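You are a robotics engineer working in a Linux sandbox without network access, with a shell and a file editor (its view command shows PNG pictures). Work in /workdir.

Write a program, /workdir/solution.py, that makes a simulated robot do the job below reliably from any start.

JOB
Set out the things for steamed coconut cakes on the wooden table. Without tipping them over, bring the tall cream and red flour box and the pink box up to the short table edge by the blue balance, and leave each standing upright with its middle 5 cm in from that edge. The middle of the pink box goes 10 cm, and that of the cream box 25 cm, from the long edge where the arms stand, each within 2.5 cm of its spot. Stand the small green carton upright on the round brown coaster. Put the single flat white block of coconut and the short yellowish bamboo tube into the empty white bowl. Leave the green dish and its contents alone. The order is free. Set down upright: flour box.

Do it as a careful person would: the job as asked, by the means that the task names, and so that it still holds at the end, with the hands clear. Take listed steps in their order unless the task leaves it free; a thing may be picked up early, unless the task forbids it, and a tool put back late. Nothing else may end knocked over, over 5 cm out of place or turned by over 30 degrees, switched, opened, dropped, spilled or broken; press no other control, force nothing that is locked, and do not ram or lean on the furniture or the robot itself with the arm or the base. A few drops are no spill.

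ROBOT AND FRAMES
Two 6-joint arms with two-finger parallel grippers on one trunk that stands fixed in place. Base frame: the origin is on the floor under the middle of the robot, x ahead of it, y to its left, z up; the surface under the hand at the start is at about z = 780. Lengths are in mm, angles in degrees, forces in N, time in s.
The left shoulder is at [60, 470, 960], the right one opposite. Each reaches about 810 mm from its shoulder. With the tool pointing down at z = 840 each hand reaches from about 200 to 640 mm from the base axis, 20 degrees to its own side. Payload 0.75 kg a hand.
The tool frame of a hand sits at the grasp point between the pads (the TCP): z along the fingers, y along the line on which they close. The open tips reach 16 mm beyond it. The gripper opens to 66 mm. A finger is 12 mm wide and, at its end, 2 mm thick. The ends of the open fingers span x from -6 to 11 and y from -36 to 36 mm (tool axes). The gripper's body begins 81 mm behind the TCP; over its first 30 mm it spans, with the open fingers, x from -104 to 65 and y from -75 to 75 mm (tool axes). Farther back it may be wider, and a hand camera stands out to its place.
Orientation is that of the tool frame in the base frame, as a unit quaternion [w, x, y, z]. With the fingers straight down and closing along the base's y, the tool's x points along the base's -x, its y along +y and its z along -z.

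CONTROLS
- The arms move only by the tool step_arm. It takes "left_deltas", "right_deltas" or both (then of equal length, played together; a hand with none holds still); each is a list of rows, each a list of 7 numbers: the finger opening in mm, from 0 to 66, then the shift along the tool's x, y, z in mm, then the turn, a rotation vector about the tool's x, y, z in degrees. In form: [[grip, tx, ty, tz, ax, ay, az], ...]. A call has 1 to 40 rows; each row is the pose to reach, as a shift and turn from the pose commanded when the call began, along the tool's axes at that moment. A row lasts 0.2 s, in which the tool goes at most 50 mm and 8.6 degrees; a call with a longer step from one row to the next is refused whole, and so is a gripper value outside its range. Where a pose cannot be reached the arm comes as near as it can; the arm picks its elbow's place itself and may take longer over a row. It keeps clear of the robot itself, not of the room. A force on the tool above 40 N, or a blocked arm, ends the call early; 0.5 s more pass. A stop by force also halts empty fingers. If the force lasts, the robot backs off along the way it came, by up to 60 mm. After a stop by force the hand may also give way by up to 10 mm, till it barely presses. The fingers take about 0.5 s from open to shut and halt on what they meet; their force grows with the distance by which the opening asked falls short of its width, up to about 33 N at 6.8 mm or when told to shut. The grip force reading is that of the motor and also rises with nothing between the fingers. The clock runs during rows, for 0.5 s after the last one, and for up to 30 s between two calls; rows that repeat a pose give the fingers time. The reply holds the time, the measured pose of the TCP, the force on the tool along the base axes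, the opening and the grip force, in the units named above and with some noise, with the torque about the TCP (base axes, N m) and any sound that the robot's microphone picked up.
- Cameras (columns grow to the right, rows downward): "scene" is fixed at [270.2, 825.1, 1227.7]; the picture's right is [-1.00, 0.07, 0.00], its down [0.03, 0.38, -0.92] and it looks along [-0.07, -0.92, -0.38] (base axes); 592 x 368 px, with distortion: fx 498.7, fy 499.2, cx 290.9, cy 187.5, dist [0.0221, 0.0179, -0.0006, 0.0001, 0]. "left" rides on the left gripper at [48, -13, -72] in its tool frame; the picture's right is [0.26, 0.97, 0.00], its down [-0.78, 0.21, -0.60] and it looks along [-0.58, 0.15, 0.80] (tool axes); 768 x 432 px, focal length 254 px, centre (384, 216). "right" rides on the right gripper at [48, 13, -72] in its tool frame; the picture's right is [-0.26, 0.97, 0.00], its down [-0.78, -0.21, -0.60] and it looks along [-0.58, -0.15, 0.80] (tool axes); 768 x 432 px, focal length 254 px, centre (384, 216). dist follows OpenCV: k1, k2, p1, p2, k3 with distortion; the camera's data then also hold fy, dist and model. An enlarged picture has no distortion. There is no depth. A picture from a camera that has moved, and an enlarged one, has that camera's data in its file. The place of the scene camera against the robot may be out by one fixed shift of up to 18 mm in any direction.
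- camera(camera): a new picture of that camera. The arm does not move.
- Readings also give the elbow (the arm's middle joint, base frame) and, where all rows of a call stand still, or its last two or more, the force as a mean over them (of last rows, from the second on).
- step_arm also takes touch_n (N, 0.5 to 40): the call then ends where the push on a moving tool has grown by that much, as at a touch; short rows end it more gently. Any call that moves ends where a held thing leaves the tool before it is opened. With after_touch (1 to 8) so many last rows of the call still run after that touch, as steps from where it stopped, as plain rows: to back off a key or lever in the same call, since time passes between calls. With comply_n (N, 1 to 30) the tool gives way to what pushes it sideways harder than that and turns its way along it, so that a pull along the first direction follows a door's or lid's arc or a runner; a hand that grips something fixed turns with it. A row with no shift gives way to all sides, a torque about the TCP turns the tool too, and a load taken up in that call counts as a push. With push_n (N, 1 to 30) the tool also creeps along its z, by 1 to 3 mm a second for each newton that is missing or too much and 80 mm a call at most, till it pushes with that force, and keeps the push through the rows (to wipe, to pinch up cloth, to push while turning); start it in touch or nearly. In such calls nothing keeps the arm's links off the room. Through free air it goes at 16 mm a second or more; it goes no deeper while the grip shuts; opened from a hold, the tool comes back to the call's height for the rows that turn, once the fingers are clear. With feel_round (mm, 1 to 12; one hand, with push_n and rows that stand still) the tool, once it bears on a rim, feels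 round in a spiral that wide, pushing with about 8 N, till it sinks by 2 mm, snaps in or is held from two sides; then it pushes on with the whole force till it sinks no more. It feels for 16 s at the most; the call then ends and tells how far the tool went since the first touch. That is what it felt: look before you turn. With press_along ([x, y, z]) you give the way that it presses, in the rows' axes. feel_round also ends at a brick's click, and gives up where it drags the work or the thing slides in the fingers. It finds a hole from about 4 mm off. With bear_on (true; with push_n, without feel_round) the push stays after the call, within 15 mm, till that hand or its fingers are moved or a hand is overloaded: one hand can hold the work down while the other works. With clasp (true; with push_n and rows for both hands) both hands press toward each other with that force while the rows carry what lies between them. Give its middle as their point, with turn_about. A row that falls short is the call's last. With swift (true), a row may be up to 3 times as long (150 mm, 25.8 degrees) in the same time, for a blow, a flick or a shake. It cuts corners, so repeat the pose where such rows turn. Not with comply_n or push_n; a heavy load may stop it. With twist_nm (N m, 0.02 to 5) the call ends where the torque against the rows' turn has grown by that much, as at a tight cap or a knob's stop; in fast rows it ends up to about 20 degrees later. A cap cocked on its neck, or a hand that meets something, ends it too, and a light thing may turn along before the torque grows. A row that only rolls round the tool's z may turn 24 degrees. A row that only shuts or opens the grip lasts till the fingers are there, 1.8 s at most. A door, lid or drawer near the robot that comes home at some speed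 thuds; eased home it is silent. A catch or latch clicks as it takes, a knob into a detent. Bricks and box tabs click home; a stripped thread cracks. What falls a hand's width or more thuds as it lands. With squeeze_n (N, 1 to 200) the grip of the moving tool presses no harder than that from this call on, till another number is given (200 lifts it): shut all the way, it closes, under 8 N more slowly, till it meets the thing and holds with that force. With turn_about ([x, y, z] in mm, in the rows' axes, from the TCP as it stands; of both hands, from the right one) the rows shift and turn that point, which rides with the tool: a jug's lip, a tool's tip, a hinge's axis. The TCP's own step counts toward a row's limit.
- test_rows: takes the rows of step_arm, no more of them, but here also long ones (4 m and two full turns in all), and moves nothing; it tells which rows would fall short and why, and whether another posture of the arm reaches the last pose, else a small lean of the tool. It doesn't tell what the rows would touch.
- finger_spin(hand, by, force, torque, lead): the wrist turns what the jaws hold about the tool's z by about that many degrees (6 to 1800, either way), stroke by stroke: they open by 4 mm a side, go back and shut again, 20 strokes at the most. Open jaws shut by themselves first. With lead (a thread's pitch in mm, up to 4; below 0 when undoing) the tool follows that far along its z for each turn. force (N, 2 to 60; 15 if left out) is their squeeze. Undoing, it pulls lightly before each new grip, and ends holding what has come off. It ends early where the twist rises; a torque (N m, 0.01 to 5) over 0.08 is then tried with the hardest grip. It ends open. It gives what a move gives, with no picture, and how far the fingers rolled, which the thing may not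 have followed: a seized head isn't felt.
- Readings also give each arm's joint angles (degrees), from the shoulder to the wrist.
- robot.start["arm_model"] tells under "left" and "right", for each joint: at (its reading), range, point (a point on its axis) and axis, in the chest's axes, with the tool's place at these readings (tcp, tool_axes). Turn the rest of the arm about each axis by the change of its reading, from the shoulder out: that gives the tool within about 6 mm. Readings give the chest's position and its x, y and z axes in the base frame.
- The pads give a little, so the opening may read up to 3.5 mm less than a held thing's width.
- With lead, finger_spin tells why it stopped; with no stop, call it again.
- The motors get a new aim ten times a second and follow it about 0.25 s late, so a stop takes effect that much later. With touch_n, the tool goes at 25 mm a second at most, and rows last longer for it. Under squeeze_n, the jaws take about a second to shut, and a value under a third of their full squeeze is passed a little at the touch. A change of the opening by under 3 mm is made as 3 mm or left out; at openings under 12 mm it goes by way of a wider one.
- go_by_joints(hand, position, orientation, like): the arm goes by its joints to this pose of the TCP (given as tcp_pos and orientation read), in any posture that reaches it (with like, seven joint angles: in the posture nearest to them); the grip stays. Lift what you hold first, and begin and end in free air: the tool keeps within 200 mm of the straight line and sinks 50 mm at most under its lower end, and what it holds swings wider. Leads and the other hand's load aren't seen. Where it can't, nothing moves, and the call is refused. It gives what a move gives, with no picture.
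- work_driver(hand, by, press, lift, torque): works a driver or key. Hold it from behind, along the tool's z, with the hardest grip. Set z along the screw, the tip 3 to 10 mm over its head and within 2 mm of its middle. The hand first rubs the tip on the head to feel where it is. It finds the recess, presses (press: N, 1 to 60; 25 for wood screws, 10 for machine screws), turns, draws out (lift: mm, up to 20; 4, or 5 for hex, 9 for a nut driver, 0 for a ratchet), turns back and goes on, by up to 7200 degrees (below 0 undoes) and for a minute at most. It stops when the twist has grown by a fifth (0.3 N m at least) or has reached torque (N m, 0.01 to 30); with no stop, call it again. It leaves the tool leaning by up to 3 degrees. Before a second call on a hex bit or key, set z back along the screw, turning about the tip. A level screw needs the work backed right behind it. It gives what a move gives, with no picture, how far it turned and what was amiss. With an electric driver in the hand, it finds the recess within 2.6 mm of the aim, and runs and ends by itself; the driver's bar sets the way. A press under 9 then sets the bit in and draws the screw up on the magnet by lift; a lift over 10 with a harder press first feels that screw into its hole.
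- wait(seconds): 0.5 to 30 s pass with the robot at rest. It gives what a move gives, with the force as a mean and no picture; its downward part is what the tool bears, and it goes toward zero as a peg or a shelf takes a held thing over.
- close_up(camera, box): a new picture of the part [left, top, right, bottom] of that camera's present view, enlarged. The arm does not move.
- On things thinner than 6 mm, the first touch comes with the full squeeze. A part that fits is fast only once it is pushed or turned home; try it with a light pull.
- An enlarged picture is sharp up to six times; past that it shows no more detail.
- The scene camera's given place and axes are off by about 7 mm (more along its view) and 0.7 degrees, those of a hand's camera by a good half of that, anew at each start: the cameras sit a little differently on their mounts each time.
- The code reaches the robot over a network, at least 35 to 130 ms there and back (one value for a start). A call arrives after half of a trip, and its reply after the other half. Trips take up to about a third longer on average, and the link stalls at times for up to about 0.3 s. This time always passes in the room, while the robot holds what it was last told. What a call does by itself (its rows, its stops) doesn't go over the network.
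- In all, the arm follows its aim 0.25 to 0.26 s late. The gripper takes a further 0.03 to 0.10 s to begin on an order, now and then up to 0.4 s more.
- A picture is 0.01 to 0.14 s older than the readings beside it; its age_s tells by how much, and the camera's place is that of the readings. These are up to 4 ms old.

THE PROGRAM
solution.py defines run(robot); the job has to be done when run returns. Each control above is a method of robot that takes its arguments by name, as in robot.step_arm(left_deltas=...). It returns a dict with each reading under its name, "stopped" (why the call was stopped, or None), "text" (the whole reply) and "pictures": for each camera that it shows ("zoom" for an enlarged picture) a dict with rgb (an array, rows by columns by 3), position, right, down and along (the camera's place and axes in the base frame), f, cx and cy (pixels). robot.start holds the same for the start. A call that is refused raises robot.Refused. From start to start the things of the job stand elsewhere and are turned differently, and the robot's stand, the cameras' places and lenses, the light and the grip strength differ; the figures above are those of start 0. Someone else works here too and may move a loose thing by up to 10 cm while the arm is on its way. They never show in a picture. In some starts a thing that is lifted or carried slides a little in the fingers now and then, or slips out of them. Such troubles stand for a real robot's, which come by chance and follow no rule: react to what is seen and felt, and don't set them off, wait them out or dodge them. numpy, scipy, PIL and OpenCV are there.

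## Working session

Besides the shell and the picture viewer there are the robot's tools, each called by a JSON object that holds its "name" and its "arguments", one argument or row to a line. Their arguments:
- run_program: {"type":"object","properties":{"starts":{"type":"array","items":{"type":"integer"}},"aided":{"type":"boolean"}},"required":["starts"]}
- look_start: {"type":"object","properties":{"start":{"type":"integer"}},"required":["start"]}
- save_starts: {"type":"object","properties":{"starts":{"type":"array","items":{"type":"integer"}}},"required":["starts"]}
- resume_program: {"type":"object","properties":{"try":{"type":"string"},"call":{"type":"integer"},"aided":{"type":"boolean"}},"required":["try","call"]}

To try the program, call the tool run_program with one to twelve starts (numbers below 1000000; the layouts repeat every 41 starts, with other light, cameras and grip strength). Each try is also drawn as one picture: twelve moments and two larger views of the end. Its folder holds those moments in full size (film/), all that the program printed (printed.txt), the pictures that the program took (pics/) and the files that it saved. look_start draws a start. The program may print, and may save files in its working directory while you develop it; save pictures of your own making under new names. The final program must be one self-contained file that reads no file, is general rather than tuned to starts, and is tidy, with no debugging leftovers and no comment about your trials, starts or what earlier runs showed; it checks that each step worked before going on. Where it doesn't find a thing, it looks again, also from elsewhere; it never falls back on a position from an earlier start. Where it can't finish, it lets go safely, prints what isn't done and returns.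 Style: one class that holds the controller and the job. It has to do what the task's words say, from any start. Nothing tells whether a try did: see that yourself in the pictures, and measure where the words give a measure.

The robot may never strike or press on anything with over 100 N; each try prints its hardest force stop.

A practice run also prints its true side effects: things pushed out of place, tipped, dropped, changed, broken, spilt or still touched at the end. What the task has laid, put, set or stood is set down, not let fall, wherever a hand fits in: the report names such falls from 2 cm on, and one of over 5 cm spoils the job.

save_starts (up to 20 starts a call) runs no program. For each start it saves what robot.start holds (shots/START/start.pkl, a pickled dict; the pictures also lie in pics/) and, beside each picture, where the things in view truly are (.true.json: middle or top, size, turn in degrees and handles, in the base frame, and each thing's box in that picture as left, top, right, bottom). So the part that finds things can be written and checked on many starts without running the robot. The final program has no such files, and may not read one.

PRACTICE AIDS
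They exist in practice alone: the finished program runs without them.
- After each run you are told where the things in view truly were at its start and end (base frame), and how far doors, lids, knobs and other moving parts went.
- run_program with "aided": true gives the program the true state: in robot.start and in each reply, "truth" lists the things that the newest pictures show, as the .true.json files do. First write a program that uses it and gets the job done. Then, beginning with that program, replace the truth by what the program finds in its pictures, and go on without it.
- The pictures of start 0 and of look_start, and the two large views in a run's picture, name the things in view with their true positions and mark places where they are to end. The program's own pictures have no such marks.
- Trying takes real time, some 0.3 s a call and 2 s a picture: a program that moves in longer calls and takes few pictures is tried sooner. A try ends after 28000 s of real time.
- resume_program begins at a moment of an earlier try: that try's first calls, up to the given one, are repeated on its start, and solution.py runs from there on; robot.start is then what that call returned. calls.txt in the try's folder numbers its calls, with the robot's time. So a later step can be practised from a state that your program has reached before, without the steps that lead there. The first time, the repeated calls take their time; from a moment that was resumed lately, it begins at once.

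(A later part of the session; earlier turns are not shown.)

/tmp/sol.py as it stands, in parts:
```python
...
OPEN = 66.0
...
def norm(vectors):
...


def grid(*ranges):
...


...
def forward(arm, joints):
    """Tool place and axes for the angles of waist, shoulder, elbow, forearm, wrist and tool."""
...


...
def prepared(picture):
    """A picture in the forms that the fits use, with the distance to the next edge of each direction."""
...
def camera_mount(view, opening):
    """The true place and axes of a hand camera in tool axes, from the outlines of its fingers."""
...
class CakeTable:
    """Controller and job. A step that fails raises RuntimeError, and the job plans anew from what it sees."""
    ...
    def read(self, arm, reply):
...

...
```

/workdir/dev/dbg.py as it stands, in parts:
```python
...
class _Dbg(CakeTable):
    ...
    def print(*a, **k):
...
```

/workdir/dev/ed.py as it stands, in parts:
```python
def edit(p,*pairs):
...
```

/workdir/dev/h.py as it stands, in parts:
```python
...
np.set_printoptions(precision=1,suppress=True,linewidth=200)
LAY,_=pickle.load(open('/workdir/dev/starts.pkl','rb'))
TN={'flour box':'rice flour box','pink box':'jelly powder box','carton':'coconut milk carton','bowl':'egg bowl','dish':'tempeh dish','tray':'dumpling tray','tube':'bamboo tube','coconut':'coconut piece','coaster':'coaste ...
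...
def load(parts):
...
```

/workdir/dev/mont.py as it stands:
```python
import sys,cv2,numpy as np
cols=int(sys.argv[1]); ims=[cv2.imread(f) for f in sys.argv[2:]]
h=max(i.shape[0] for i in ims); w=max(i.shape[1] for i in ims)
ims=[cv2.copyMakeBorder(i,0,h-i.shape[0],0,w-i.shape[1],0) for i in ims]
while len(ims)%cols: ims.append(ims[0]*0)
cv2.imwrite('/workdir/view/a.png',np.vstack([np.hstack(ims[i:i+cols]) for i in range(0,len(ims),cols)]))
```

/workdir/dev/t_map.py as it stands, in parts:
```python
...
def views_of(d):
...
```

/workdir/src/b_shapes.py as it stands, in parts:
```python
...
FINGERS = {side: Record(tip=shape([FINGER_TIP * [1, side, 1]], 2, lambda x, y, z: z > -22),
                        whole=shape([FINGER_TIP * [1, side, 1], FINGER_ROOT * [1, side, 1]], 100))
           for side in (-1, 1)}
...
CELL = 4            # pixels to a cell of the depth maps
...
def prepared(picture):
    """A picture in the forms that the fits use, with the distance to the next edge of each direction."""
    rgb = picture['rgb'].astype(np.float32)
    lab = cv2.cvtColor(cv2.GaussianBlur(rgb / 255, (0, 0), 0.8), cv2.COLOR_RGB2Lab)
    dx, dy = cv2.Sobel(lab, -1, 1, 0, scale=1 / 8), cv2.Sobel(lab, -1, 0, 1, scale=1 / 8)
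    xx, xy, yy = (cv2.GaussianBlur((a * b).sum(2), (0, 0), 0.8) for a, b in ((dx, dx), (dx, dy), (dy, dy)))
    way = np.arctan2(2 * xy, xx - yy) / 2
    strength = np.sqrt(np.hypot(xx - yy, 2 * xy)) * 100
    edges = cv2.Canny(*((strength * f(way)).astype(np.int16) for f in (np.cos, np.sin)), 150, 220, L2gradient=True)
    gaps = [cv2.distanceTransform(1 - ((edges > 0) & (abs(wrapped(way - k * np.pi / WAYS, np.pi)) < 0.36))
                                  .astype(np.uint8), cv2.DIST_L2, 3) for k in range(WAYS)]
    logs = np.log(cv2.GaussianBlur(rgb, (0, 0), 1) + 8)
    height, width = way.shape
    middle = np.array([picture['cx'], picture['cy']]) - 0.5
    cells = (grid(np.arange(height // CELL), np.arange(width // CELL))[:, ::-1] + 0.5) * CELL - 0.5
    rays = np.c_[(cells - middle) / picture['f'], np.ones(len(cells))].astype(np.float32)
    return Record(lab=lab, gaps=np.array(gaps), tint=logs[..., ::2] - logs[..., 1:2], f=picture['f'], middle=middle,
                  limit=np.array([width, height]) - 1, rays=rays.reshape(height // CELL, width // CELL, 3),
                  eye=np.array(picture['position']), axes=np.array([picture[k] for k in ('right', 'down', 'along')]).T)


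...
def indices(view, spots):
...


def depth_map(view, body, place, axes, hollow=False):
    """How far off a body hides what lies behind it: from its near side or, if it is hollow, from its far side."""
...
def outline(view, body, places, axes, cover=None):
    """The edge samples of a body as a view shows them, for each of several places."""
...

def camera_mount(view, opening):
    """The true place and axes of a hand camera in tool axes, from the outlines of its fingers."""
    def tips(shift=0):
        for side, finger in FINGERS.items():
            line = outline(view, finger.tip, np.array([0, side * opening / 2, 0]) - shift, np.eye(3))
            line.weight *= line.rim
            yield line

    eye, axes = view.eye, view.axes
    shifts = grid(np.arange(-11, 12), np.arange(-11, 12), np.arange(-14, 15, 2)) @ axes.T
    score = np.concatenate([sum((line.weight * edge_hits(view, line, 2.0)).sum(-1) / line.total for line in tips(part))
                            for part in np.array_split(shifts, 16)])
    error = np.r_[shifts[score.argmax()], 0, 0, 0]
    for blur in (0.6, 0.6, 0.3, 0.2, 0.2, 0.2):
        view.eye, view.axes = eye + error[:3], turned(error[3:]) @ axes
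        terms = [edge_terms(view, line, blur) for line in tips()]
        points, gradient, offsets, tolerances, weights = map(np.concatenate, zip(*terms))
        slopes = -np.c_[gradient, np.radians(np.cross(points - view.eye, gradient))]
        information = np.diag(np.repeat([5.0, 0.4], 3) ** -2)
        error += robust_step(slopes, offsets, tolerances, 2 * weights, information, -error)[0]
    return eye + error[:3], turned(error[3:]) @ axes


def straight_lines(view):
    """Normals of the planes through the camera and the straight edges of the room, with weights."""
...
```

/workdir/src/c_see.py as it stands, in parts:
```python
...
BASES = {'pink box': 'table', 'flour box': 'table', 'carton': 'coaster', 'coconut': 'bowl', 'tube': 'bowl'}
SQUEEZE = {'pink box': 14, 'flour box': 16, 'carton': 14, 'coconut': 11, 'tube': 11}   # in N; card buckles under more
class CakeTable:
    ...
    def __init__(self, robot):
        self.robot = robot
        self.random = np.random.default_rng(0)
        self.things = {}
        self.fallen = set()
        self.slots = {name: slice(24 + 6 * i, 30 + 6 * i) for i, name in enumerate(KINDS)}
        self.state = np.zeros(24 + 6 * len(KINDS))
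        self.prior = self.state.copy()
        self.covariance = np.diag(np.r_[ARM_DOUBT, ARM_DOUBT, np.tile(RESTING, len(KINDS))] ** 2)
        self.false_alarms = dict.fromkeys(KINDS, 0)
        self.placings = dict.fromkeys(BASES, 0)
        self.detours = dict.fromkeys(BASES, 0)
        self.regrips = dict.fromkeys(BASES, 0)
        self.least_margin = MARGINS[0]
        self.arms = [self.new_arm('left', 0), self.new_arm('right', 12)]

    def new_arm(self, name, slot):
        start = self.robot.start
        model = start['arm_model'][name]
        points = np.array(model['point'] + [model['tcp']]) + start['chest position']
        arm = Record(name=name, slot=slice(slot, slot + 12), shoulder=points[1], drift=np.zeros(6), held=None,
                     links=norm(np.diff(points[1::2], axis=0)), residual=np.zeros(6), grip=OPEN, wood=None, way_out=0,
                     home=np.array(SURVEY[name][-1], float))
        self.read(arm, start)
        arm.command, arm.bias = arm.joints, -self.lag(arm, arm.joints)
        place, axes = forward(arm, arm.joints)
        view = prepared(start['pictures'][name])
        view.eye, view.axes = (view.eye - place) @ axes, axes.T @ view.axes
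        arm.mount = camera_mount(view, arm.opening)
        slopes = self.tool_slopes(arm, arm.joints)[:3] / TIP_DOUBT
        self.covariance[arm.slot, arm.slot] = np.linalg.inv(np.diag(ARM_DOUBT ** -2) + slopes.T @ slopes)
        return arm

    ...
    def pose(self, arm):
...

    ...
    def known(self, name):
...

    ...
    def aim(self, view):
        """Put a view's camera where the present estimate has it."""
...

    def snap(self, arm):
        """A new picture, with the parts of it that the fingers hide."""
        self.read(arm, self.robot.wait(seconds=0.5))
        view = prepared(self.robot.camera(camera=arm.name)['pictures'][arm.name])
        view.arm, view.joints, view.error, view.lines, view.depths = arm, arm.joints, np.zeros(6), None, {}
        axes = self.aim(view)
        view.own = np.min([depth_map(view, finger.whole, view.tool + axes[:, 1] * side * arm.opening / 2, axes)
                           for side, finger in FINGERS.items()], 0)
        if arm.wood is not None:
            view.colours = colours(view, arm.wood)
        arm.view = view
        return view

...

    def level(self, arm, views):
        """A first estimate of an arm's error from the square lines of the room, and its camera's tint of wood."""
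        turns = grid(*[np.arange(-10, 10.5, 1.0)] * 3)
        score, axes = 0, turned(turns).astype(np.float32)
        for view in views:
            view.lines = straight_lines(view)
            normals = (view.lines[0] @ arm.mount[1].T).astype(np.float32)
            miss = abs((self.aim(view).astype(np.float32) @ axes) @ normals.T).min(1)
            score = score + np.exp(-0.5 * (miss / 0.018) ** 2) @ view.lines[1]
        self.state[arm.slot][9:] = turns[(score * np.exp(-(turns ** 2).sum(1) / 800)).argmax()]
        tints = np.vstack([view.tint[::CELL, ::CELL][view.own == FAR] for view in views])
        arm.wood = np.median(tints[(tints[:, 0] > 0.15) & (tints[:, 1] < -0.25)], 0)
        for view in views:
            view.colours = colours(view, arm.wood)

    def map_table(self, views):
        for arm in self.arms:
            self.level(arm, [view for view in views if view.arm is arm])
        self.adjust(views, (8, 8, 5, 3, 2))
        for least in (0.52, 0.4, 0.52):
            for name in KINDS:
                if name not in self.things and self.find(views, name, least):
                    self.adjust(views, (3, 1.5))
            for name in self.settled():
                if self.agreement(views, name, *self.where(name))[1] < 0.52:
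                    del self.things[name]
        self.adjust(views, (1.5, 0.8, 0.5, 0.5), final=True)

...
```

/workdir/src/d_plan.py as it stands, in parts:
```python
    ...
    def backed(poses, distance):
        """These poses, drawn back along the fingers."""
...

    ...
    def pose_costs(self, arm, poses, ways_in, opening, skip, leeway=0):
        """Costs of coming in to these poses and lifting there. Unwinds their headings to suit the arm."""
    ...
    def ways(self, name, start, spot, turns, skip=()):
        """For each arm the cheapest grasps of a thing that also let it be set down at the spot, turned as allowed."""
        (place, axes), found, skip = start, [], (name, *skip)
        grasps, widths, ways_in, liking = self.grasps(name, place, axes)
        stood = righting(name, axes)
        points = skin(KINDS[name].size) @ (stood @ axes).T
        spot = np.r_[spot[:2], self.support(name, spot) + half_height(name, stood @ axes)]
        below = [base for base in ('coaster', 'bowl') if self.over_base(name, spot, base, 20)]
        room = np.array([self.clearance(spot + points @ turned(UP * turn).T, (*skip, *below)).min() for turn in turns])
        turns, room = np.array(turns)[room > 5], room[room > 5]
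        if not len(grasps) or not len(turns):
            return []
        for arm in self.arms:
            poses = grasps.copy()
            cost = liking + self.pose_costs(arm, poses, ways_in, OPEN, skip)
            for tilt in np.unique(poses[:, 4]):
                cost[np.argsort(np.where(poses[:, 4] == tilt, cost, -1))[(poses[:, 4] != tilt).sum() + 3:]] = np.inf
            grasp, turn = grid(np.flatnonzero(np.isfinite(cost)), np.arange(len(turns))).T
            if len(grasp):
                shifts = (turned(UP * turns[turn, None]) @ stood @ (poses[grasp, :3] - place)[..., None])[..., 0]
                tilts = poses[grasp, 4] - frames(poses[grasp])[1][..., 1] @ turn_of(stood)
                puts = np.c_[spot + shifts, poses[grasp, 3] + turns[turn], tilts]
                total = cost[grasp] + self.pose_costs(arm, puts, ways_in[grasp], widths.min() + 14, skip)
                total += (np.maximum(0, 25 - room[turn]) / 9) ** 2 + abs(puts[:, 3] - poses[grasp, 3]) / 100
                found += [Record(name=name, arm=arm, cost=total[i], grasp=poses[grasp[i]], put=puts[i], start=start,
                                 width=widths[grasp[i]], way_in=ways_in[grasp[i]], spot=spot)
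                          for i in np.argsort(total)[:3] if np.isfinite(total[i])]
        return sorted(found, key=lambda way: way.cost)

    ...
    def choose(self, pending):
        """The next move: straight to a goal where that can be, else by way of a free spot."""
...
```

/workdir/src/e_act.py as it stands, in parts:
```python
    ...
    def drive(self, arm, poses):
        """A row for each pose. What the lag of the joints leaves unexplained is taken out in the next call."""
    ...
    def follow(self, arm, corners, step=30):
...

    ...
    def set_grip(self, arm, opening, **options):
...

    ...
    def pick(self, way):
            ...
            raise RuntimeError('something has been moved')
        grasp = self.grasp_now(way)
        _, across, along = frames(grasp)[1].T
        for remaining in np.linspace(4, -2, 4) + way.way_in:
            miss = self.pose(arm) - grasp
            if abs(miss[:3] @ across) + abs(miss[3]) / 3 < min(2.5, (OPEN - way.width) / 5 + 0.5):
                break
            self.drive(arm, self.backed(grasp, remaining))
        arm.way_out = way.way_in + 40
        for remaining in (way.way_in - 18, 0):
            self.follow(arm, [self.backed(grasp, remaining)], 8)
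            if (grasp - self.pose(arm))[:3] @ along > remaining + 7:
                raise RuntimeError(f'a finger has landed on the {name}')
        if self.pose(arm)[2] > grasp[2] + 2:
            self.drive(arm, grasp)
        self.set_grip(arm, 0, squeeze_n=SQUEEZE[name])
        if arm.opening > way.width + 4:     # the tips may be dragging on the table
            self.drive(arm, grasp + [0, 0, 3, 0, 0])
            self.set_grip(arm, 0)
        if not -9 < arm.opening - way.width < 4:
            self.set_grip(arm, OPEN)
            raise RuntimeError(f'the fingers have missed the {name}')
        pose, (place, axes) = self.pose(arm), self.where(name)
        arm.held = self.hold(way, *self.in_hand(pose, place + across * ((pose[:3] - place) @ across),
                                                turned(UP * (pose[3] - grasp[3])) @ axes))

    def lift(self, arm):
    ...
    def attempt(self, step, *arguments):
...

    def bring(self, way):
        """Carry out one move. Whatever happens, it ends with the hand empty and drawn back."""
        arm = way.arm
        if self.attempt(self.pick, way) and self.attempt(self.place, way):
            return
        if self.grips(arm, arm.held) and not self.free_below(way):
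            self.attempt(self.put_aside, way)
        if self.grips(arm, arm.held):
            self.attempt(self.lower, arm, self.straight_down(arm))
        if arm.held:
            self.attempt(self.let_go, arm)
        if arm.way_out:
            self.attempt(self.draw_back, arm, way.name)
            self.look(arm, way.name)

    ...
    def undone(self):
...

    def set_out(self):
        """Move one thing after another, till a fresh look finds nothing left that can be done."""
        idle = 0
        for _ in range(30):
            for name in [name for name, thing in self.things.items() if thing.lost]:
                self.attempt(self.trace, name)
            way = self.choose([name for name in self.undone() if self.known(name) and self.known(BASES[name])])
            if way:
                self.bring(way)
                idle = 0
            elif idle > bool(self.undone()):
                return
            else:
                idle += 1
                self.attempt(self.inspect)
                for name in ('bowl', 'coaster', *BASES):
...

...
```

View /workdir/view/a.png

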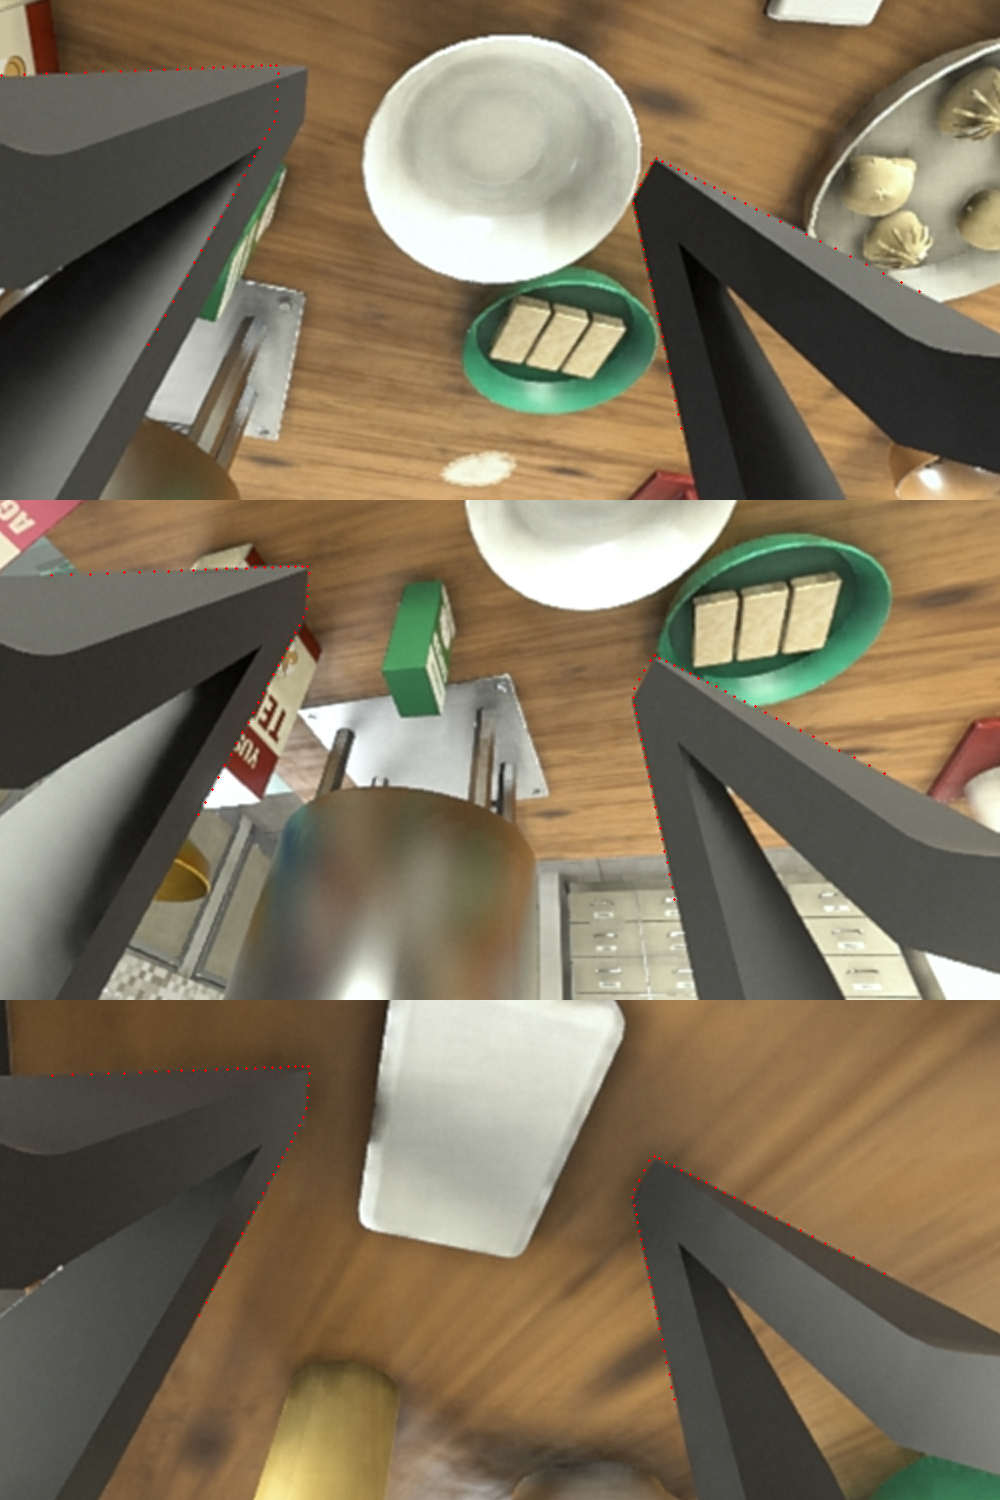

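```bash
cd /workdir && ls runs | wc -l && ls -d runs/*/ | while read d; do [ -f $d/start.pkl ] && echo $d; done | wc -l; cat > dev/t_mount3.py <<'E'
import sys; sys.path.insert(0,'dev')
from h import *
S=load(sorted(glob.glob('src_old/*.py')))
np.set_printoptions(precision=1,suppress=True,linewidth=200)
def one(run):
  try:
    start=pickle.load(open(run+'/start.pkl','rb')); L=pickle.load(open(run+'/tape.pkl','rb'))
    c=S.CakeTable(S.Record(start=start)); pics=[f for f in sorted(glob.glob(run+'/pics/*.png')) if '/000_' not in f]; res=[]
    for arm in c.arms:
        side=arm.name; items=[(start,start['pictures'][side])]; i=0
        for k,kw,o in L:
            if k=='wait': last=o
            if k=='camera':
                if kw['camera']==side: items.append((last,dict(o['pictures'][side],rgb=cv2.imread(pics[i])[...,::-1].copy())))
                i+=1
                if len(items)>=5: break
        def fit(o,p):
            c.read(arm,o); place,axes=S.forward(arm,arm.joints); v=S.prepared(p)
            v.eye,v.axes=(v.eye-place)@axes,axes.T@v.axes; e0,a0=v.eye,v.axes
            m=S.camera_mount(v,arm.opening)
            tip=(np.array([3.5,0,17])-m[0])@m[1]-(np.array([3.5,0,17])-e0)@a0
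            return -tip@a0.T
        single=np.array([fit(*it) for it in items])
        ch=np.mean([S.norm(S.prepared(p).lab[...,1:]) for _,p in items[1:]],0)
        new=fit(items[1][0],dict(items[1][1],rgb=np.dstack([ch*6]*3).clip(0,255)))
        med=np.median(single,0); res.append(new-med)
        print(run,side[0],'new',new,'new-median',new-med,'first-median',single[0]-med,'outliers',(S.norm(single-med)>2).sum(),flush=True)
        if 'start212' in run and side=='left': cv2.imwrite('view/a.png',(ch*6).clip(0,255))
    return res
  except Exception as e: print(run,e); return []
if __name__=='__main__':
    from multiprocessing import Pool
    r=np.array(sum(Pool(2).map(one,sys.argv[1:],1),[])); np.set_printoptions(precision=2); print(np.median(r,0),r.std(0))
E
rm -rf src_old; cp -r src src_old; python3 dev/t_mount3.py runs/019_* runs/016_*
```

```text
103
54
runs/019_start205 l new [-1.5 -0.5 -3.2] new-median [-0.1 -0.   0.5] first-median [-0.3 -0.  -0.3] outliers 0
runs/019_start206 l new [ 1.1 -6.3 -5.4] new-median [-0.2 -0.3  0.3] first-median [ 0.4  0.  -0.1] outliers 0
runs/019_start206 r new [ 3.4  0.8 -7.1] new-median [-0.  -0.1 -0.2] first-median [-0.1 -0.4  0.4] outliers 0
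runs/019_start205 r new [-3.   0.8  4.2] new-median [-0.2 -0.2 -0.1] first-median [ 0.1 -0.   0. ] outliers 0
runs/019_start207 l new [-4.4 -0.5 -0.9] new-median [-0.6 -0.1  0.4] first-median [ 0.1  0.  -0.3] outliers 0
runs/019_start208 l new [-1.1 -0.2  5.2] new-median [-0.1 -0.4  0.2] first-median [-0.1  0.3  0.1] outliers 0
runs/019_start207 r new [ 1.9  3.6 -3.7] new-median [-0.  -0.1  0.2] first-median [-0.2  0.1  0.2] outliers 0
runs/019_start208 r new [-2.4  0.1 -4.4] new-median [-0.5  0.1  0.2] first-median [0.  0.  0.2] outliers 0
runs/019_start209 l new [ 1.4 -1.9 -3.2] new-median [-0.1 -0.1  0.3] first-median [-0. -0.  0.] outliers 0
runs/019_start210 l new [ 7.5 -0.5 -5.3] new-median [-0.  -0.4  0.2] first-median [-0.2  0.1  0.3] outliers 0
runs/019_start209 r new [-0.3  1.9  0.1] new-median [-0.4  0.   0.3] first-median [-0.2 -0.   0. ] outliers 0
runs/019_start210 r new [-2.1  1.8 -4.9] new-median [ 0.  -0.1 -0.2] first-median [0.2 0.  0.2] outliers 0
runs/019_start211 l new [-7.2 -4.8  3.5] new-median [-0.2  0.7  0.4] first-median [0.2 0.  0.2] outliers 0
runs/019_start212 l new [-3.9 -1.   1.3] new-median [-0.1 -0.2  0.4] first-median [-1.8  3.3  7.4] outliers 2
runs/019_start211 r new [-3.1 -3.5 -3. ] new-median [-0.1 -0.3  0.2] first-median [-0.3  0.2  0. ] outliers 0
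runs/019_start212 r new [ 2.5 -1.5 -1.8] new-median [-0.3  0.2  0.1] first-median [0.  0.  0.2] outliers 0
runs/019_start213 l new [ 1.5 -0.4 -1.6] new-median [-0.1 -0.9  0.3] first-median [-0.1  0.   0. ] outliers 0
runs/019_start214 l new [ 4.  -0.   1.5] new-median [-0.1 -0.4  0.3] first-median [-0.   0.1  0.3] outliers 0
runs/019_start213 r new [-1.4 -4.   0.4] new-median [-0.3 -0.   0.1] first-median [ 0. -0.  0.] outliers 0
runs/019_start214 r new [ 1.5 -0.4 -3.8] new-median [-0.4 -0.  -0. ] first-median [ 0.2 -0.   0.1] outliers 0
runs/019_start215 l new [0.3 0.4 2.7] new-median [0.2 0.  0.3] first-median [0.  0.2 0.2] outliers 0
runs/019_start216 l new [ 1.2  2.4 -5.2] new-median [-0.3 -0.2  0.4] first-median [0.  0.3 0.4] outliers 0
runs/019_start215 r new [-8.5  0.4  3.8] new-median [-0.7 -0.2  0.4] first-median [0.2 0.  0.2] outliers 0
runs/019_start216 r new [-4.5 -4.4 -0.1] new-median [ 0.1 -0.1 -0.2] first-median [ 0.  -0.2  0.1] outliers 0
runs/016_start123 l new [-3.6 -0.8  3.3] new-median [ 0.2 -0.3  0.6] first-median [-0.1  0.   0.6] outliers 0
runs/016_start124 l new [ 1.2 -1.9 -3.2] new-median [-0.6 -0.4  0.2] first-median [0.  0.5 0.4] outliers 0
runs/016_start123 r new [0.8 1.2 1. ] new-median [-0.1  0.  -0.8] first-median [ 0.  -0.2  0. ] outliers 0
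runs/016_start124 r new [ 1.6 -2.5 -0.8] new-median [-0.1 -0.1 -0.2] first-median [-0.  -0.4  0.1] outliers 0
runs/016_start126 l new [-6.8  2.7  7.4] new-median [-0.5  0.4  0.6] first-median [ 0.  -0.1 -0.2] outliers 0
runs/016_start127 l new [-4.9  0.7  4.4] new-median [-0.4 -0.2  0.5] first-median [ 0.2  0.2 -0. ] outliers 0
runs/016_start127 r new [-1.8  0.3  0.2] new-median [-0.1  0.1 -0.2] first-median [-0.2 -0.1  0.1] outliers 0
runs/016_start126 r new [-1.2 -0.1  2.4] new-median [-0.2 -0.1 -0.1] first-median [0.3 0.  0. ] outliers 0
runs/016_start128 l new [ 0.5 -1.  -4.9] new-median [-0.1  0.2  0.7] first-median [0.2 0.  0. ] outliers 0
runs/016_start149 l new [-3.1  3.5  1.1] new-median [-0.  -0.   0.3] first-median [-0.1 -0.2  0. ] outliers 0
runs/016_start128 r new [-4.  -1.9  2. ] new-median [ 2.6  3.2 -7.4] first-median [ 0.   0.3 -0.2] outliers 1
runs/016_start149 r new [-2.8 -2.1 -2.7] new-median [-0.4 -0.1 -0.1] first-median [ 0.1 -0.1  0.2] outliers 0
runs/016_start157 l new [-2.8 -0.1 -1.2] new-median [-0.3 -0.3  0.5] first-median [0.4 0.  0.1] outliers 0
runs/016_start159 l new [-2.3 -0.1  1.9] new-median [ 0.3 -0.4  0.2] first-median [-0.2 -0.2  0. ] outliers 0
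runs/016_start157 r new [-3.1 -0.4  3.5] new-median [-0.1  0.  -0.3] first-median [-0.3  0.1  0.1] outliers 1
runs/016_start159 r new [-3.9  0.3 -2.8] new-median [-0.6 -0.1 -0.1] first-median [ 0. -0.  0.] outliers 0
runs/016_start160 l new [-4.7  2.2 -0.4] new-median [-0.1 -0.   0.4] first-median [ 0.2 -0.1 -0.1] outliers 0
runs/016_start161 l new [-1.  -0.9 -0.7] new-median [ 0.3 -0.   0.2] first-median [0.  0.  0.1] outliers 0
runs/016_start160 r new [-4.6  2.4  4.4] new-median [ 0.1 -0.   0.4] first-median [-0.1  0.1 -0.2] outliers 0
runs/016_start161 r new [-4.   0.1  5.6] new-median [-0.2  0.2 -0.2] first-median [0.4 0.  0.1] outliers 0
runs/016_start162 l new [-0.9 -0.1 -2. ] new-median [0.1 0.2 0.7] first-median [ 0.  -0.4  0. ] outliers 0
runs/016_start163 l new [-1.2  0.1  6.1] new-median [-0.1 -0.3  0. ] first-median [0.  0.2 0.2] outliers 0
runs/016_start162 r new [-4.6 -5.8  2.2] new-median [-0.2 -0.3  0.1] first-median [0.1 0.2 0. ] outliers 0
runs/016_start163 r new [-4.1  1.7 -2.6] new-median [-0.4  0.1  0.4] first-median [ 0.2 -0.1  0.2] outliers 0
[-0.12 -0.06  0.24] [0.46 0.53 1.12][ WARN:0@27.911] global loadsave.cpp:1063 imwrite_ Unsupported depth image for selected encoder is fallbacked to CV_8U.
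```

View /workdir/view/a.png

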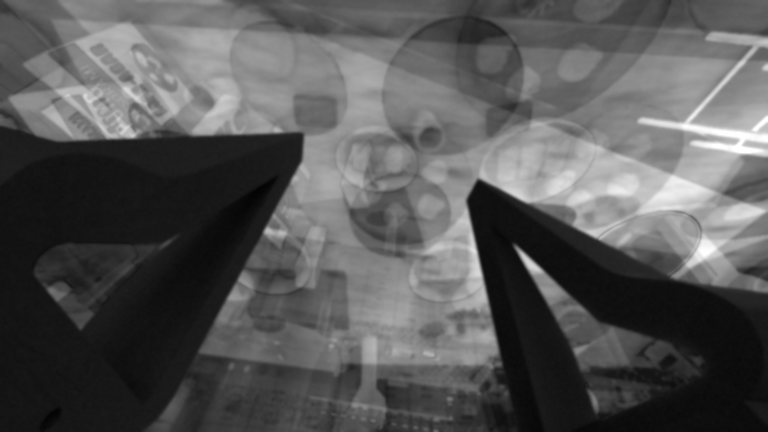

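```bash
cd /workdir && cat > dev/e11.py <<'E'
import sys; sys.path.insert(0,'/workdir/dev'); from ed import edit
edit('src/b_shapes.py',
(('def camera_mount(view, opening):','    for blur in (0.6, 0.6, 0.3, 0.2, 0.2, 0.2):'),
'''def camera_mount(picture, views, eye, axes, opening):
    """A hand camera's true place and axes in tool axes. Its grey fingers stand out from the colours of all views."""
    def tips(shift=0):
        for side, finger in FINGERS.items():
            line = outline(view, finger.tip, np.array([0, side * opening / 2, 0]) - shift, np.eye(3))
            line.weight *= line.rim
            yield line

    def contrast(line):
        outer, inner = (chroma[indices(view, line.spots + way * line.normal)] for way in (2.5, -2.5))
        return (line.weight * (outer - inner).clip(0, 8)).sum(-1) / line.total

    chroma = np.mean([norm(view.lab[..., 1:]) for view in views], 0)
    view = prepared({**picture, 'rgb': np.dstack([np.minimum(6 * chroma, 255)] * 3)})
    view.eye, view.axes = eye, axes
    shifts = grid(np.arange(-13, 14), np.arange(-13, 14), np.arange(-14, 15, 2)) @ axes.T
    score = np.concatenate([sum(map(contrast, tips(part))) for part in np.array_split(shifts, 16)])
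    error = np.r_[shifts[score.argmax()], 0, 0, 0]
'''),
('''    return Record(lab=lab, gaps=np.array(gaps), tint=logs[..., ::2] - logs[..., 1:2], f=picture['f'], middle=middle,
                  limit=np.array([width, height]) - 1, rays=rays.reshape(height // CELL, width // CELL, 3),
                  eye=np.array(picture['position']), axes=np.array([picture[k] for k in ('right', 'down', 'along')]).T)
''','''    return Record(lab=lab, gaps=np.array(gaps), tint=logs[..., ::2] - logs[..., 1:2], f=picture['f'], middle=middle,
                  limit=np.array([width, height]) - 1, rays=rays.reshape(height // CELL, width // CELL, 3))
'''))
edit('src/c_see.py',
('''        view = prepared(start['pictures'][name])
        view.eye, view.axes = (view.eye - place) @ axes, axes.T @ view.axes
        arm.mount = camera_mount(view, arm.opening)
''','''        picture = start['pictures'][name]
        arm.mount = arm.stated_mount = ((picture['position'] - place) @ axes,
                                        axes.T @ np.transpose([picture[k] for k in ('right', 'down', 'along')]))
'''),
(('    def snap(self, arm):','        if arm.wood is not None:'),
'''    def mask_fingers(self, view):
        axes = self.aim(view)
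        view.own = np.min([depth_map(view, finger.whole, view.tool + axes[:, 1] * side * view.arm.opening / 2, axes)
                           for side, finger in FINGERS.items()], 0)

    def snap(self, arm):
        """A new picture, with the parts of it that the fingers hide."""
        self.read(arm, self.robot.wait(seconds=0.5))
        view = prepared(self.robot.camera(camera=arm.name)['pictures'][arm.name])
        view.arm, view.joints, view.error, view.lines, view.depths = arm, arm.joints, np.zeros(6), None, {}
        self.mask_fingers(view)
'''),
('''    def level(self, arm, views):
        """A first estimate of an arm's error from the square lines of the room, and its camera's tint of wood."""
''','''    def calibrate(self, arm, views):
        """The camera's mount, a first estimate of the arm's error from the room's square lines, and wood's tint."""
        arm.mount = camera_mount(self.robot.start['pictures'][arm.name], views, *arm.stated_mount, arm.opening)
'''),
('''        for view in views:
            view.lines = straight_lines(view)
''','''        for view in views:
            self.mask_fingers(view)
            view.lines = straight_lines(view)
'''),
('self.level(arm, [view','self.calibrate(arm, [view'),
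('''        self.regrips = dict.fromkeys(BASES, 0)
''','''        self.regrips = dict.fromkeys(BASES, 0)
        self.misses = {name: {'left': 0, 'right': 0} for name in BASES}
'''))
edit('src/d_plan.py',
('''            cost = liking + self.pose_costs(arm, poses, ways_in, OPEN, skip)
''','''            cost = liking + 5 * self.misses[name][arm.name] + self.pose_costs(arm, poses, ways_in, OPEN, skip)
'''))
edit('src/e_act.py',
('''        arm.way_out = way.way_in + 40
        for remaining in (way.way_in - 18, 0):
            self.follow(arm, [self.backed(grasp, remaining)], 8)
            if (grasp - self.pose(arm))[:3] @ along > remaining + 7:
                raise RuntimeError(f'a finger has landed on the {name}')
        if self.pose(arm)[2] > grasp[2] + 2:
            self.drive(arm, grasp)
        self.set_grip(arm, 0, squeeze_n=SQUEEZE[name])
        if arm.opening > way.width + 4:     # the tips may be dragging on the table
            self.drive(arm, grasp + [0, 0, 3, 0, 0])
''','''        arm.way_out = way.way_in + 40
        for remaining in (way.way_in - 18, 0):
            bias = arm.bias.copy()
            self.follow(arm, [self.backed(grasp, remaining)], 8)
            if (grasp - self.pose(arm))[:3] @ along > remaining + 7:
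                arm.bias = bias
                raise RuntimeError(f'a finger has landed on the {name}')
        height = self.pose(arm)[2]
        if height > grasp[2] + 2:
            arm.bias = (arm.bias + bias) / 2
            self.drive(arm, grasp)
            if self.pose(arm)[2] > height - 0.5:    # the tips may be on the table, so they must not press
                arm.bias = bias
                self.drive(arm, self.pose(arm))
        self.set_grip(arm, 0, squeeze_n=SQUEEZE[name])
        if arm.opening > way.width + 4:             # or drag on it
            self.drive(arm, self.pose(arm) + [0, 0, 3, 0, 0])
'''),
('''        if self.attempt(self.pick, way) and self.attempt(self.place, way):
            return
''','''        if not self.attempt(self.pick, way):
            self.misses[way.name][arm.name] += 1
        elif self.attempt(self.place, way):
            return
'''),
('''            way = self.choose([name for name in self.undone() if self.known(name) and self.known(BASES[name])])
''','''            way = self.choose([name for name in self.undone() if self.known(name) and self.known(BASES[name])
                               and sum(self.misses[name].values()) < 7])
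'''))
E
python3 dev/e11.py && sh mk.sh && awk 'length>120' src/*.py; cat > dev/t_mount4.py <<'E'
import sys; sys.path.insert(0,'dev')
from t_map import *
def one(d):
  try:
    t0=time.time(); st,c,views=views_of(d); out=d[5:]
    for arm in c.arms:
        m=S.camera_mount(c.robot.start['pictures'][arm.name],[v for v in views if v.arm is arm],*arm.stated_mount,arm.opening)
        e0,a0=arm.stated_mount; tip=(np.array([3.5,0,17])-m[0])@m[1]-(np.array([3.5,0,17])-e0)@a0
        out+=f' {arm.name[0]} {-tip@a0.T}'
    print(out,f'{time.time()-t0:.1f}s',flush=True)
  except Exception as e: print(d,repr(e))
if __name__=='__main__':
    from multiprocessing import Pool
    Pool(2).map(one,sys.argv[1:],1)
E
python3 dev/t_mount4.py runs/019_* runs/016_*; python3 dev/t_map.py runs/019_* runs/016_start128
```

```text
019_start205 l [-1.8 -0.5 -3.4] r [-2.7  0.9  4.2] 2.4s
019_start206 l [ 1.6 -5.9 -5.4] r [ 3.4  0.4 -6.6] 2.6s
019_start207 l [-3.8 -0.5 -1.4] r [ 1.7  3.7 -3.8] 2.3s
019_start208 l [-1.1  0.5  5.5] r [-1.8  0.1 -4.2] 2.5s
019_start209 l [ 1.3 -1.8 -3.4] r [-0.2  1.8 -0.1] 2.4s
019_start210 l [ 7.2 -0.1 -5.1] r [-1.9  1.8 -4.5] 2.4s
019_start211 l [-6.9 -5.4  3.6] r [-3.2 -3.  -3.6] 2.3s
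019_start212 l [-3.5 -0.7  1.3] r [ 2.9 -1.9 -1.7] 2.3s
019_start213 l [ 1.5  0.4 -1.5] r [-1.1 -4.1  0.3] 2.4s
019_start214 l [4.  0.4 1.9] r [ 2.2 -0.4 -3.7] 2.5s
019_start215 l [0.1 0.6 2.9] r [-7.6  0.6  3.8] 2.2s
019_start216 l [ 1.5  2.9 -5.2] r [-4.6 -4.6  0. ] 2.3s
016_start123 l [-3.9 -0.5  3.7] r [1.  0.9 1.4] 2.2s
016_start124 l [ 1.8 -1.  -2.9] r [ 1.7 -2.8 -0.6] 2.4s
016_start126 l [-6.4  2.2  7. ] r [-0.7 -0.2  2.4] 2.3s
016_start127 l [-4.4  1.   4.2] r [-1.8 -0.   0. ] 2.3s
016_start128 l [ 0.7 -1.2 -5.4] r [-4.2 -1.6  1.5] 2.3s
016_start149 l [-3.2  3.2  1.3] r [-2.3 -2.2 -2.6] 2.3s
016_start157 l [-2.2  0.2 -1. ] r [-3.1 -0.5  3.5] 2.3s
016_start159 l [-2.9  0.1  2.3] r [-3.3  0.2 -2.6] 2.3s
016_start160 l [-4.5  2.2 -0.4] r [-4.7  2.4  4. ] 2.2s
016_start161 l [-1.4 -0.8 -0.4] r [-3.3 -0.3  5.7] 2.2s
016_start162 l [-1.2 -0.7 -2.1] r [-4.3 -5.5  2.1] 2.3s
016_start163 l [-1.2  0.5  6.6] r [-3.5  1.5 -2.5] 2.1s
019_start206 14s
019_start205 14s |coco -3,-1 0.75
019_start207 13s
019_start208 13s
019_start209 13s
019_start210 13s
019_start211 13s
019_start212 13s
019_start214 13s
019_start213 14s
019_start216 14s
019_start215 15s |coco MISSING
016_start128 13s
```

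```bash
cd /workdir && n=$(grep -n -m1 STOP runs/019_start215/log.txt | cut -d: -f1); sed -n "$((n-8)),$((n+32))p" runs/019_start215/log.txt | cut -c1-220; ls runs/019_start215/o2*.jpg; python3 - <<'E'
import pickle
T=pickle.load(open('runs/019_start215/tape.pkl','rb'))
for i in range(198,215):
    k,kw,o=T[i]; print(i+1,k,o.get('left_tcp_pos'),o.get('left_gripper_width'),o.get('left_gripper_force'),o.get('stopped'))
E
```

```text
[188 218]   grip 66.0 -> 65.7 0.1 [386.7  82.5 909.4 -87.   -9.7]
[190 219]   look l [386.3  82.7 909.7 -86.9  -9.6] res [ 0.   0.1 -0.5 -0.  -0.1  0.2] | coconut   | coco1.0:0.85 
[190 219]   inbowl coconut [1.0, 0.9]
[190 219] PICK tube left [243.   81.9 836.9 -45.   15. ] -> [384.4 103.2 867.7 -45.   15. ] bowl w40.0 c6
[193 226]   look l [298.4  90.2 913.6 -64.1   4.1] res [-0.2  0.6 -0.5 -0.1  0.1  0. ] | tube   | tube1.0:0.97 
[196 229]   look l [227.4  99.1 912.3 -44.8  15.3] res [-0.8  0.7 -0.4 -0.1  0.   0.1] | tube   | tube1.0:0.90 coco0.4:0.47 
[199 232]   look l [235.5  89.4 876.8 -45.2  15.1] res [-0.5 -0.1 -0.5  0.  -0.   0.1] | tube   | tube1.0:0.88 coco0.3:0.39 
[202 237]   grip 0 -> 39.3 10.4 [241.9  82.7 835.7 -44.8  14.8]
[203 239] STOP stopped in row 3 (left hand): the held thing left the tool; the commanded pose is now the measured one
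[203 239] PRINT Trouble: the left arm has stopped: stopped in row 3 (left hand): the held thing left the tool; the commanded pose is now the measured one.
[205 240]   HOLD tube [-3.6 -1.5  5.5] [ 0.  -2.5 -0. ]
[205 240]   look l [242.4  82.8 856.5 -45.2  15.1] res [-0.2  0.9 -0.4  0.1 -0.2 -0.2] | None  | held  w35.0 |  
[205 240] PRINT Trouble: the tube cannot be set down as planned.
[210 244]   lowered [ 0.3  0.2 -1.1 -0.1  0.2] [2.1, -6.0, 0.2]
[211 246]   grip 56.0 -> 56.1 0.0 [242.3  82.8 839.5 -45.1  15.3]
[213 249]   grip 66.0 -> 66.0 0.0 [226.2  97.9 917.  -45.2  15. ]
[215 250]   look l [225.9  97.3 917.7 -45.   15.1] res [-0.4  0.5 -0.2 -0.1  0.   0. ] | tube   | tube1.0:0.76 coco0.4:0.53 
[215 250] PICK tube left [246.5  77.7 836.5 -45.   20. ] -> [383.7 103.6 867.5 -45.   20. ] bowl w40.0 c6
[218 257]   look l [227.3  96.8 912.8 -44.8  20. ] res [-0.4  0.5 -0.3 -0.1 -0.  -0. ] | tube   | tube1.0:0.90 coco0.6:0.58 
[221 259]   look l [238.8  85.8 876.8 -45.1  20.2] res [-0.6  0.6 -0.5  0.  -0.1  0. ] | tube   | tube1.0:0.91 coco0.3:0.01 
[224 265]   grip 0 -> 35.0 9.3 [251.4  72.6 838.  -44.5  20.6]
[227 268]   look l [251.7  71.9 862.2 -44.5  20.7] res [-0.5  0.6 -0.2  0.1 -0.1  0.1] | None  | held  w35.0 | dish0.3:0.63 coco0.4:0.17 
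[230 272]   look l [263.7  98.3 937.2 -48.3  20.8] res [-0.1  0.5  0.1 -0.1 -0.   0.1] | bowl  | held  w35.0 | bowl0.4:0.91 
[233 275]   look l [327.9 104.4 964.5 -45.7  20.2] res [ 0.9 -0.   0.3 -0.1  0.1  0. ] | bowl  | held  w35.0 | pink0.4:0.61 bowl0.6:0.99 
[236 278]   look l [386.2 101.  943.5 -45.1  20.6] res [ 0.2  0.1 -0.4  0.1 -0.2 -0. ] | bowl  | held  w35.0 | bowl0.5:1.00 
[245 286]   lowered [ 1.3 -1.4 -0.6  0.1  0.8] [-1.1, -0.5, 4.5]
[246 287]   grip 56.0 -> 55.8 0.1 [386.9  99.8 868.5 -44.9  21.3]
[248 291]   grip 66.0 -> 66.0 0.2 [357.1 130.3 975.9 -44.6  21.6]
[250 292]   look l [357.9 129.8 976.4 -44.6  21.6] res [ 1.  -0.2 -0.4 -0.1  0.  -0.1] | tube   | tube1.0:0.97 
[250 292]   inbowl tube [1.0, 0.97]
[254 299]   look r [ 281.9 -273.4 1110.5   69.6   -9.4] res [-0.  -0.4  0.8  0.1  0.1  0. ] | None   | coco0.5:0.33 
[255 302] PRINT All is set out.
[255 302] END {'pink box': [299.0, -349.0, 845.0], 'flour box': [449.0, -349.0, 870.0], 'carton': [247.0, -5.0, 841.0], 'bowl': [386.0, 102.0, 816.0], 'dish': [552.0, 220.0, 795.0], 'tray': [315.0, 432.0, 795.0], 'steame
runs/019_start215/o205.jpg
runs/019_start215/o215.jpg
runs/019_start215/o218.jpg
runs/019_start215/o221.jpg
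runs/019_start215/o227.jpg
runs/019_start215/o230.jpg
runs/019_start215/o233.jpg
runs/019_start215/o236.jpg
runs/019_start215/o250.jpg
runs/019_start215/o254.jpg
199 camera None None None None
200 step_arm [238.3, 78.5, 860.0] 65.7 0.1 None
201 step_arm [240.5, 77.0, 837.7] 65.7 0.1 None
202 step_arm [240.6, 77.1, 836.8] 39.3 10.4 None
203 step_arm [240.9, 76.1, 857.8] 35.0 9.1 stopped in row 3 (left hand): the held thing left the tool; the commanded pose is now the measured one
204 wait [240.9, 76.2, 857.7] 35.0 9.4 None
205 camera None None None None
206 step_arm [240.5, 74.9, 852.6] 35.0 9.8 None
207 step_arm [240.5, 77.8, 845.3] 35.0 10.3 None
208 step_arm [241.3, 76.2, 843.1] 35.0 9.7 None
209 step_arm [242.0, 74.9, 841.4] 35.3 11.0 None
210 step_arm [241.1, 76.4, 840.7] 35.3 9.8 None
211 step_arm [240.7, 76.2, 840.6] 56.1 0.0 None
212 step_arm [224.8, 91.9, 917.2] 56.1 0.1 None
213 step_arm [224.9, 91.4, 918.4] 66.0 0.0 None
214 wait [225.0, 91.1, 918.9] 66.0 0.1 None
215 camera None None None None
```

```bash
cd /workdir && python3 dev/mont.py 2 runs/019_start215/o205.jpg runs/019_start215/o227.jpg runs/019_start215/o215.jpg $(ls runs/019_start214/o1*.jpg | tail -7 | head -1); grep -h -B12 -E "grip 0 -> 3[4-6]" runs/01[69]_*/log.txt | grep -E "PICK tube|grip 0 -> 3[4-6]" | grep -A1 "PICK tube" | cut -c1-120; grep -h -A8 "PICK tube" runs/01[69]_*/log.txt | grep -E "grip 0" | awk '{print $6, $7}' | tr '\n' ';'
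```

```text
[158 191] PICK tube right [249.6 -84.3 837.2  30.    5. ] -> [ 389.6 -102.3  868.    30.     5. ] bowl w40.0 c5
[161 199] PICK tube right [277.5 -28.1 837.  120.   -5. ] -> [ 390.1 -101.1  868.    90.    -5. ] bowl w40.0 c6
[176 226]   grip 0 -> 36.4 10.8 [278.4 -29.2 836.6 119.9  -5.2]
--
[187 224] PICK tube left [281.5 137.4 837.1 -45.   10. ] -> [465.2  78.3 867.9 -45.   10. ] bowl w40.0 c5
[199 243]   grip 0 -> 35.0 9.2 [282.5 138.  835.8 -44.9   9.9]
--
[179 203] PICK tube right [ 390.6 -159.2  837.3   45.    10. ] -> [438.1 -43.5 867.9  45.   10. ] bowl w40.0 c5
[188 220]   grip 0 -> 34.9 9.8 [ 391.7 -158.4  834.3   44.7   10.3]
--
[224 285] PICK tube right [290.1  66.1 836.9  60.   10. ] -> [431.  -39.9 867.9  60.   10. ] bowl w40.0 c5
[233 307]   grip 0 -> 35.0 9.0 [290.9  70.7 837.5  60.2  10.4]
--
[168 196] PICK tube left [283.9  47.3 837.1 -60.    5. ] -> [438.8  65.3 868.  -60.    5. ] bowl w40.0 c5
[180 214]   grip 0 -> 36.0 10.9 [281.6  48.8 834.9 -59.9   5.3]
--
[176 217] PICK tube left [374.8 122.7 837.2   0.    5. ] -> [495.7 151.6 868.    0.    5. ] bowl w40.0 c6
[185 234]   grip 0 -> 36.3 8.8 [372.4 125.3 834.6  -0.3   5. ]
--
[172 192] PICK tube right [281.5 -37.5 837.1  60.   10. ] -> [463.9 -51.4 867.9  60.   10. ] bowl w40.0 c5
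[181 208]   grip 0 -> 36.5 8.2 [283.1 -37.3 835.9  59.6   9.9]
--
[181 208] PICK tube left [281.4 137.1 837.2 -45.   10. ] -> [465.7  78.1 867.9 -45.   10. ] bowl w40.0 c5
[193 227]   grip 0 -> 34.9 10.2 [282.1 136.  835.6 -45.2  10.2]
--
[178 202] PICK tube right [ 391.3 -158.6  837.3   45.    10. ] -> [438.8 -42.7 867.9  45.   10. ] bowl w40.0 c5
[187 218]   grip 0 -> 35.5 9.3 [ 392.1 -160.6  836.4   45.3    9.7]
--
[183 219] PICK tube left [227.8 136.7 837.  -15.   10. ] -> [421.3  28.9 867.9 -30.   10. ] bowl w40.0 c6
[195 239]   grip 0 -> 35.3 8.8 [228.8 138.1 835.3 -15.   10.1]
--
[215 250] PICK tube left [246.5  77.7 836.5 -45.   20. ] -> [383.7 103.6 867.5 -45.   20. ] bowl w40.0 c6
[224 265]   grip 0 -> 35.0 9.3 [251.4  72.6 838.  -44.5  20.6]
--
[196 236] PICK tube left [399.8  -3.8 836.5 -15.   20. ] -> [517.4  52.5 867.5 -30.   20. ] bowl w40.0 c7
[205 253]   grip 0 -> 36.2 8.9 [399.8  -4.1 835.3 -15.   19.9]
40.3 9.8;36.4 10.8;35.0 9.2;34.9 9.8;39.6 8.5;35.0 9.0;40.2 9.1;40.5 9.1;36.0 10.9;36.3 8.8;40.1 9.1;39.9 9.4;39.8 9.6;40.3 9.1;40.3 9.8;36.5 8.2;34.9 10.2;35.5 9.3;38.6 8.8;35.3 8.8;38.0 11.8;40.2 9.1;39.3 10.4;35.0 9.3;36.2 8.9;
```

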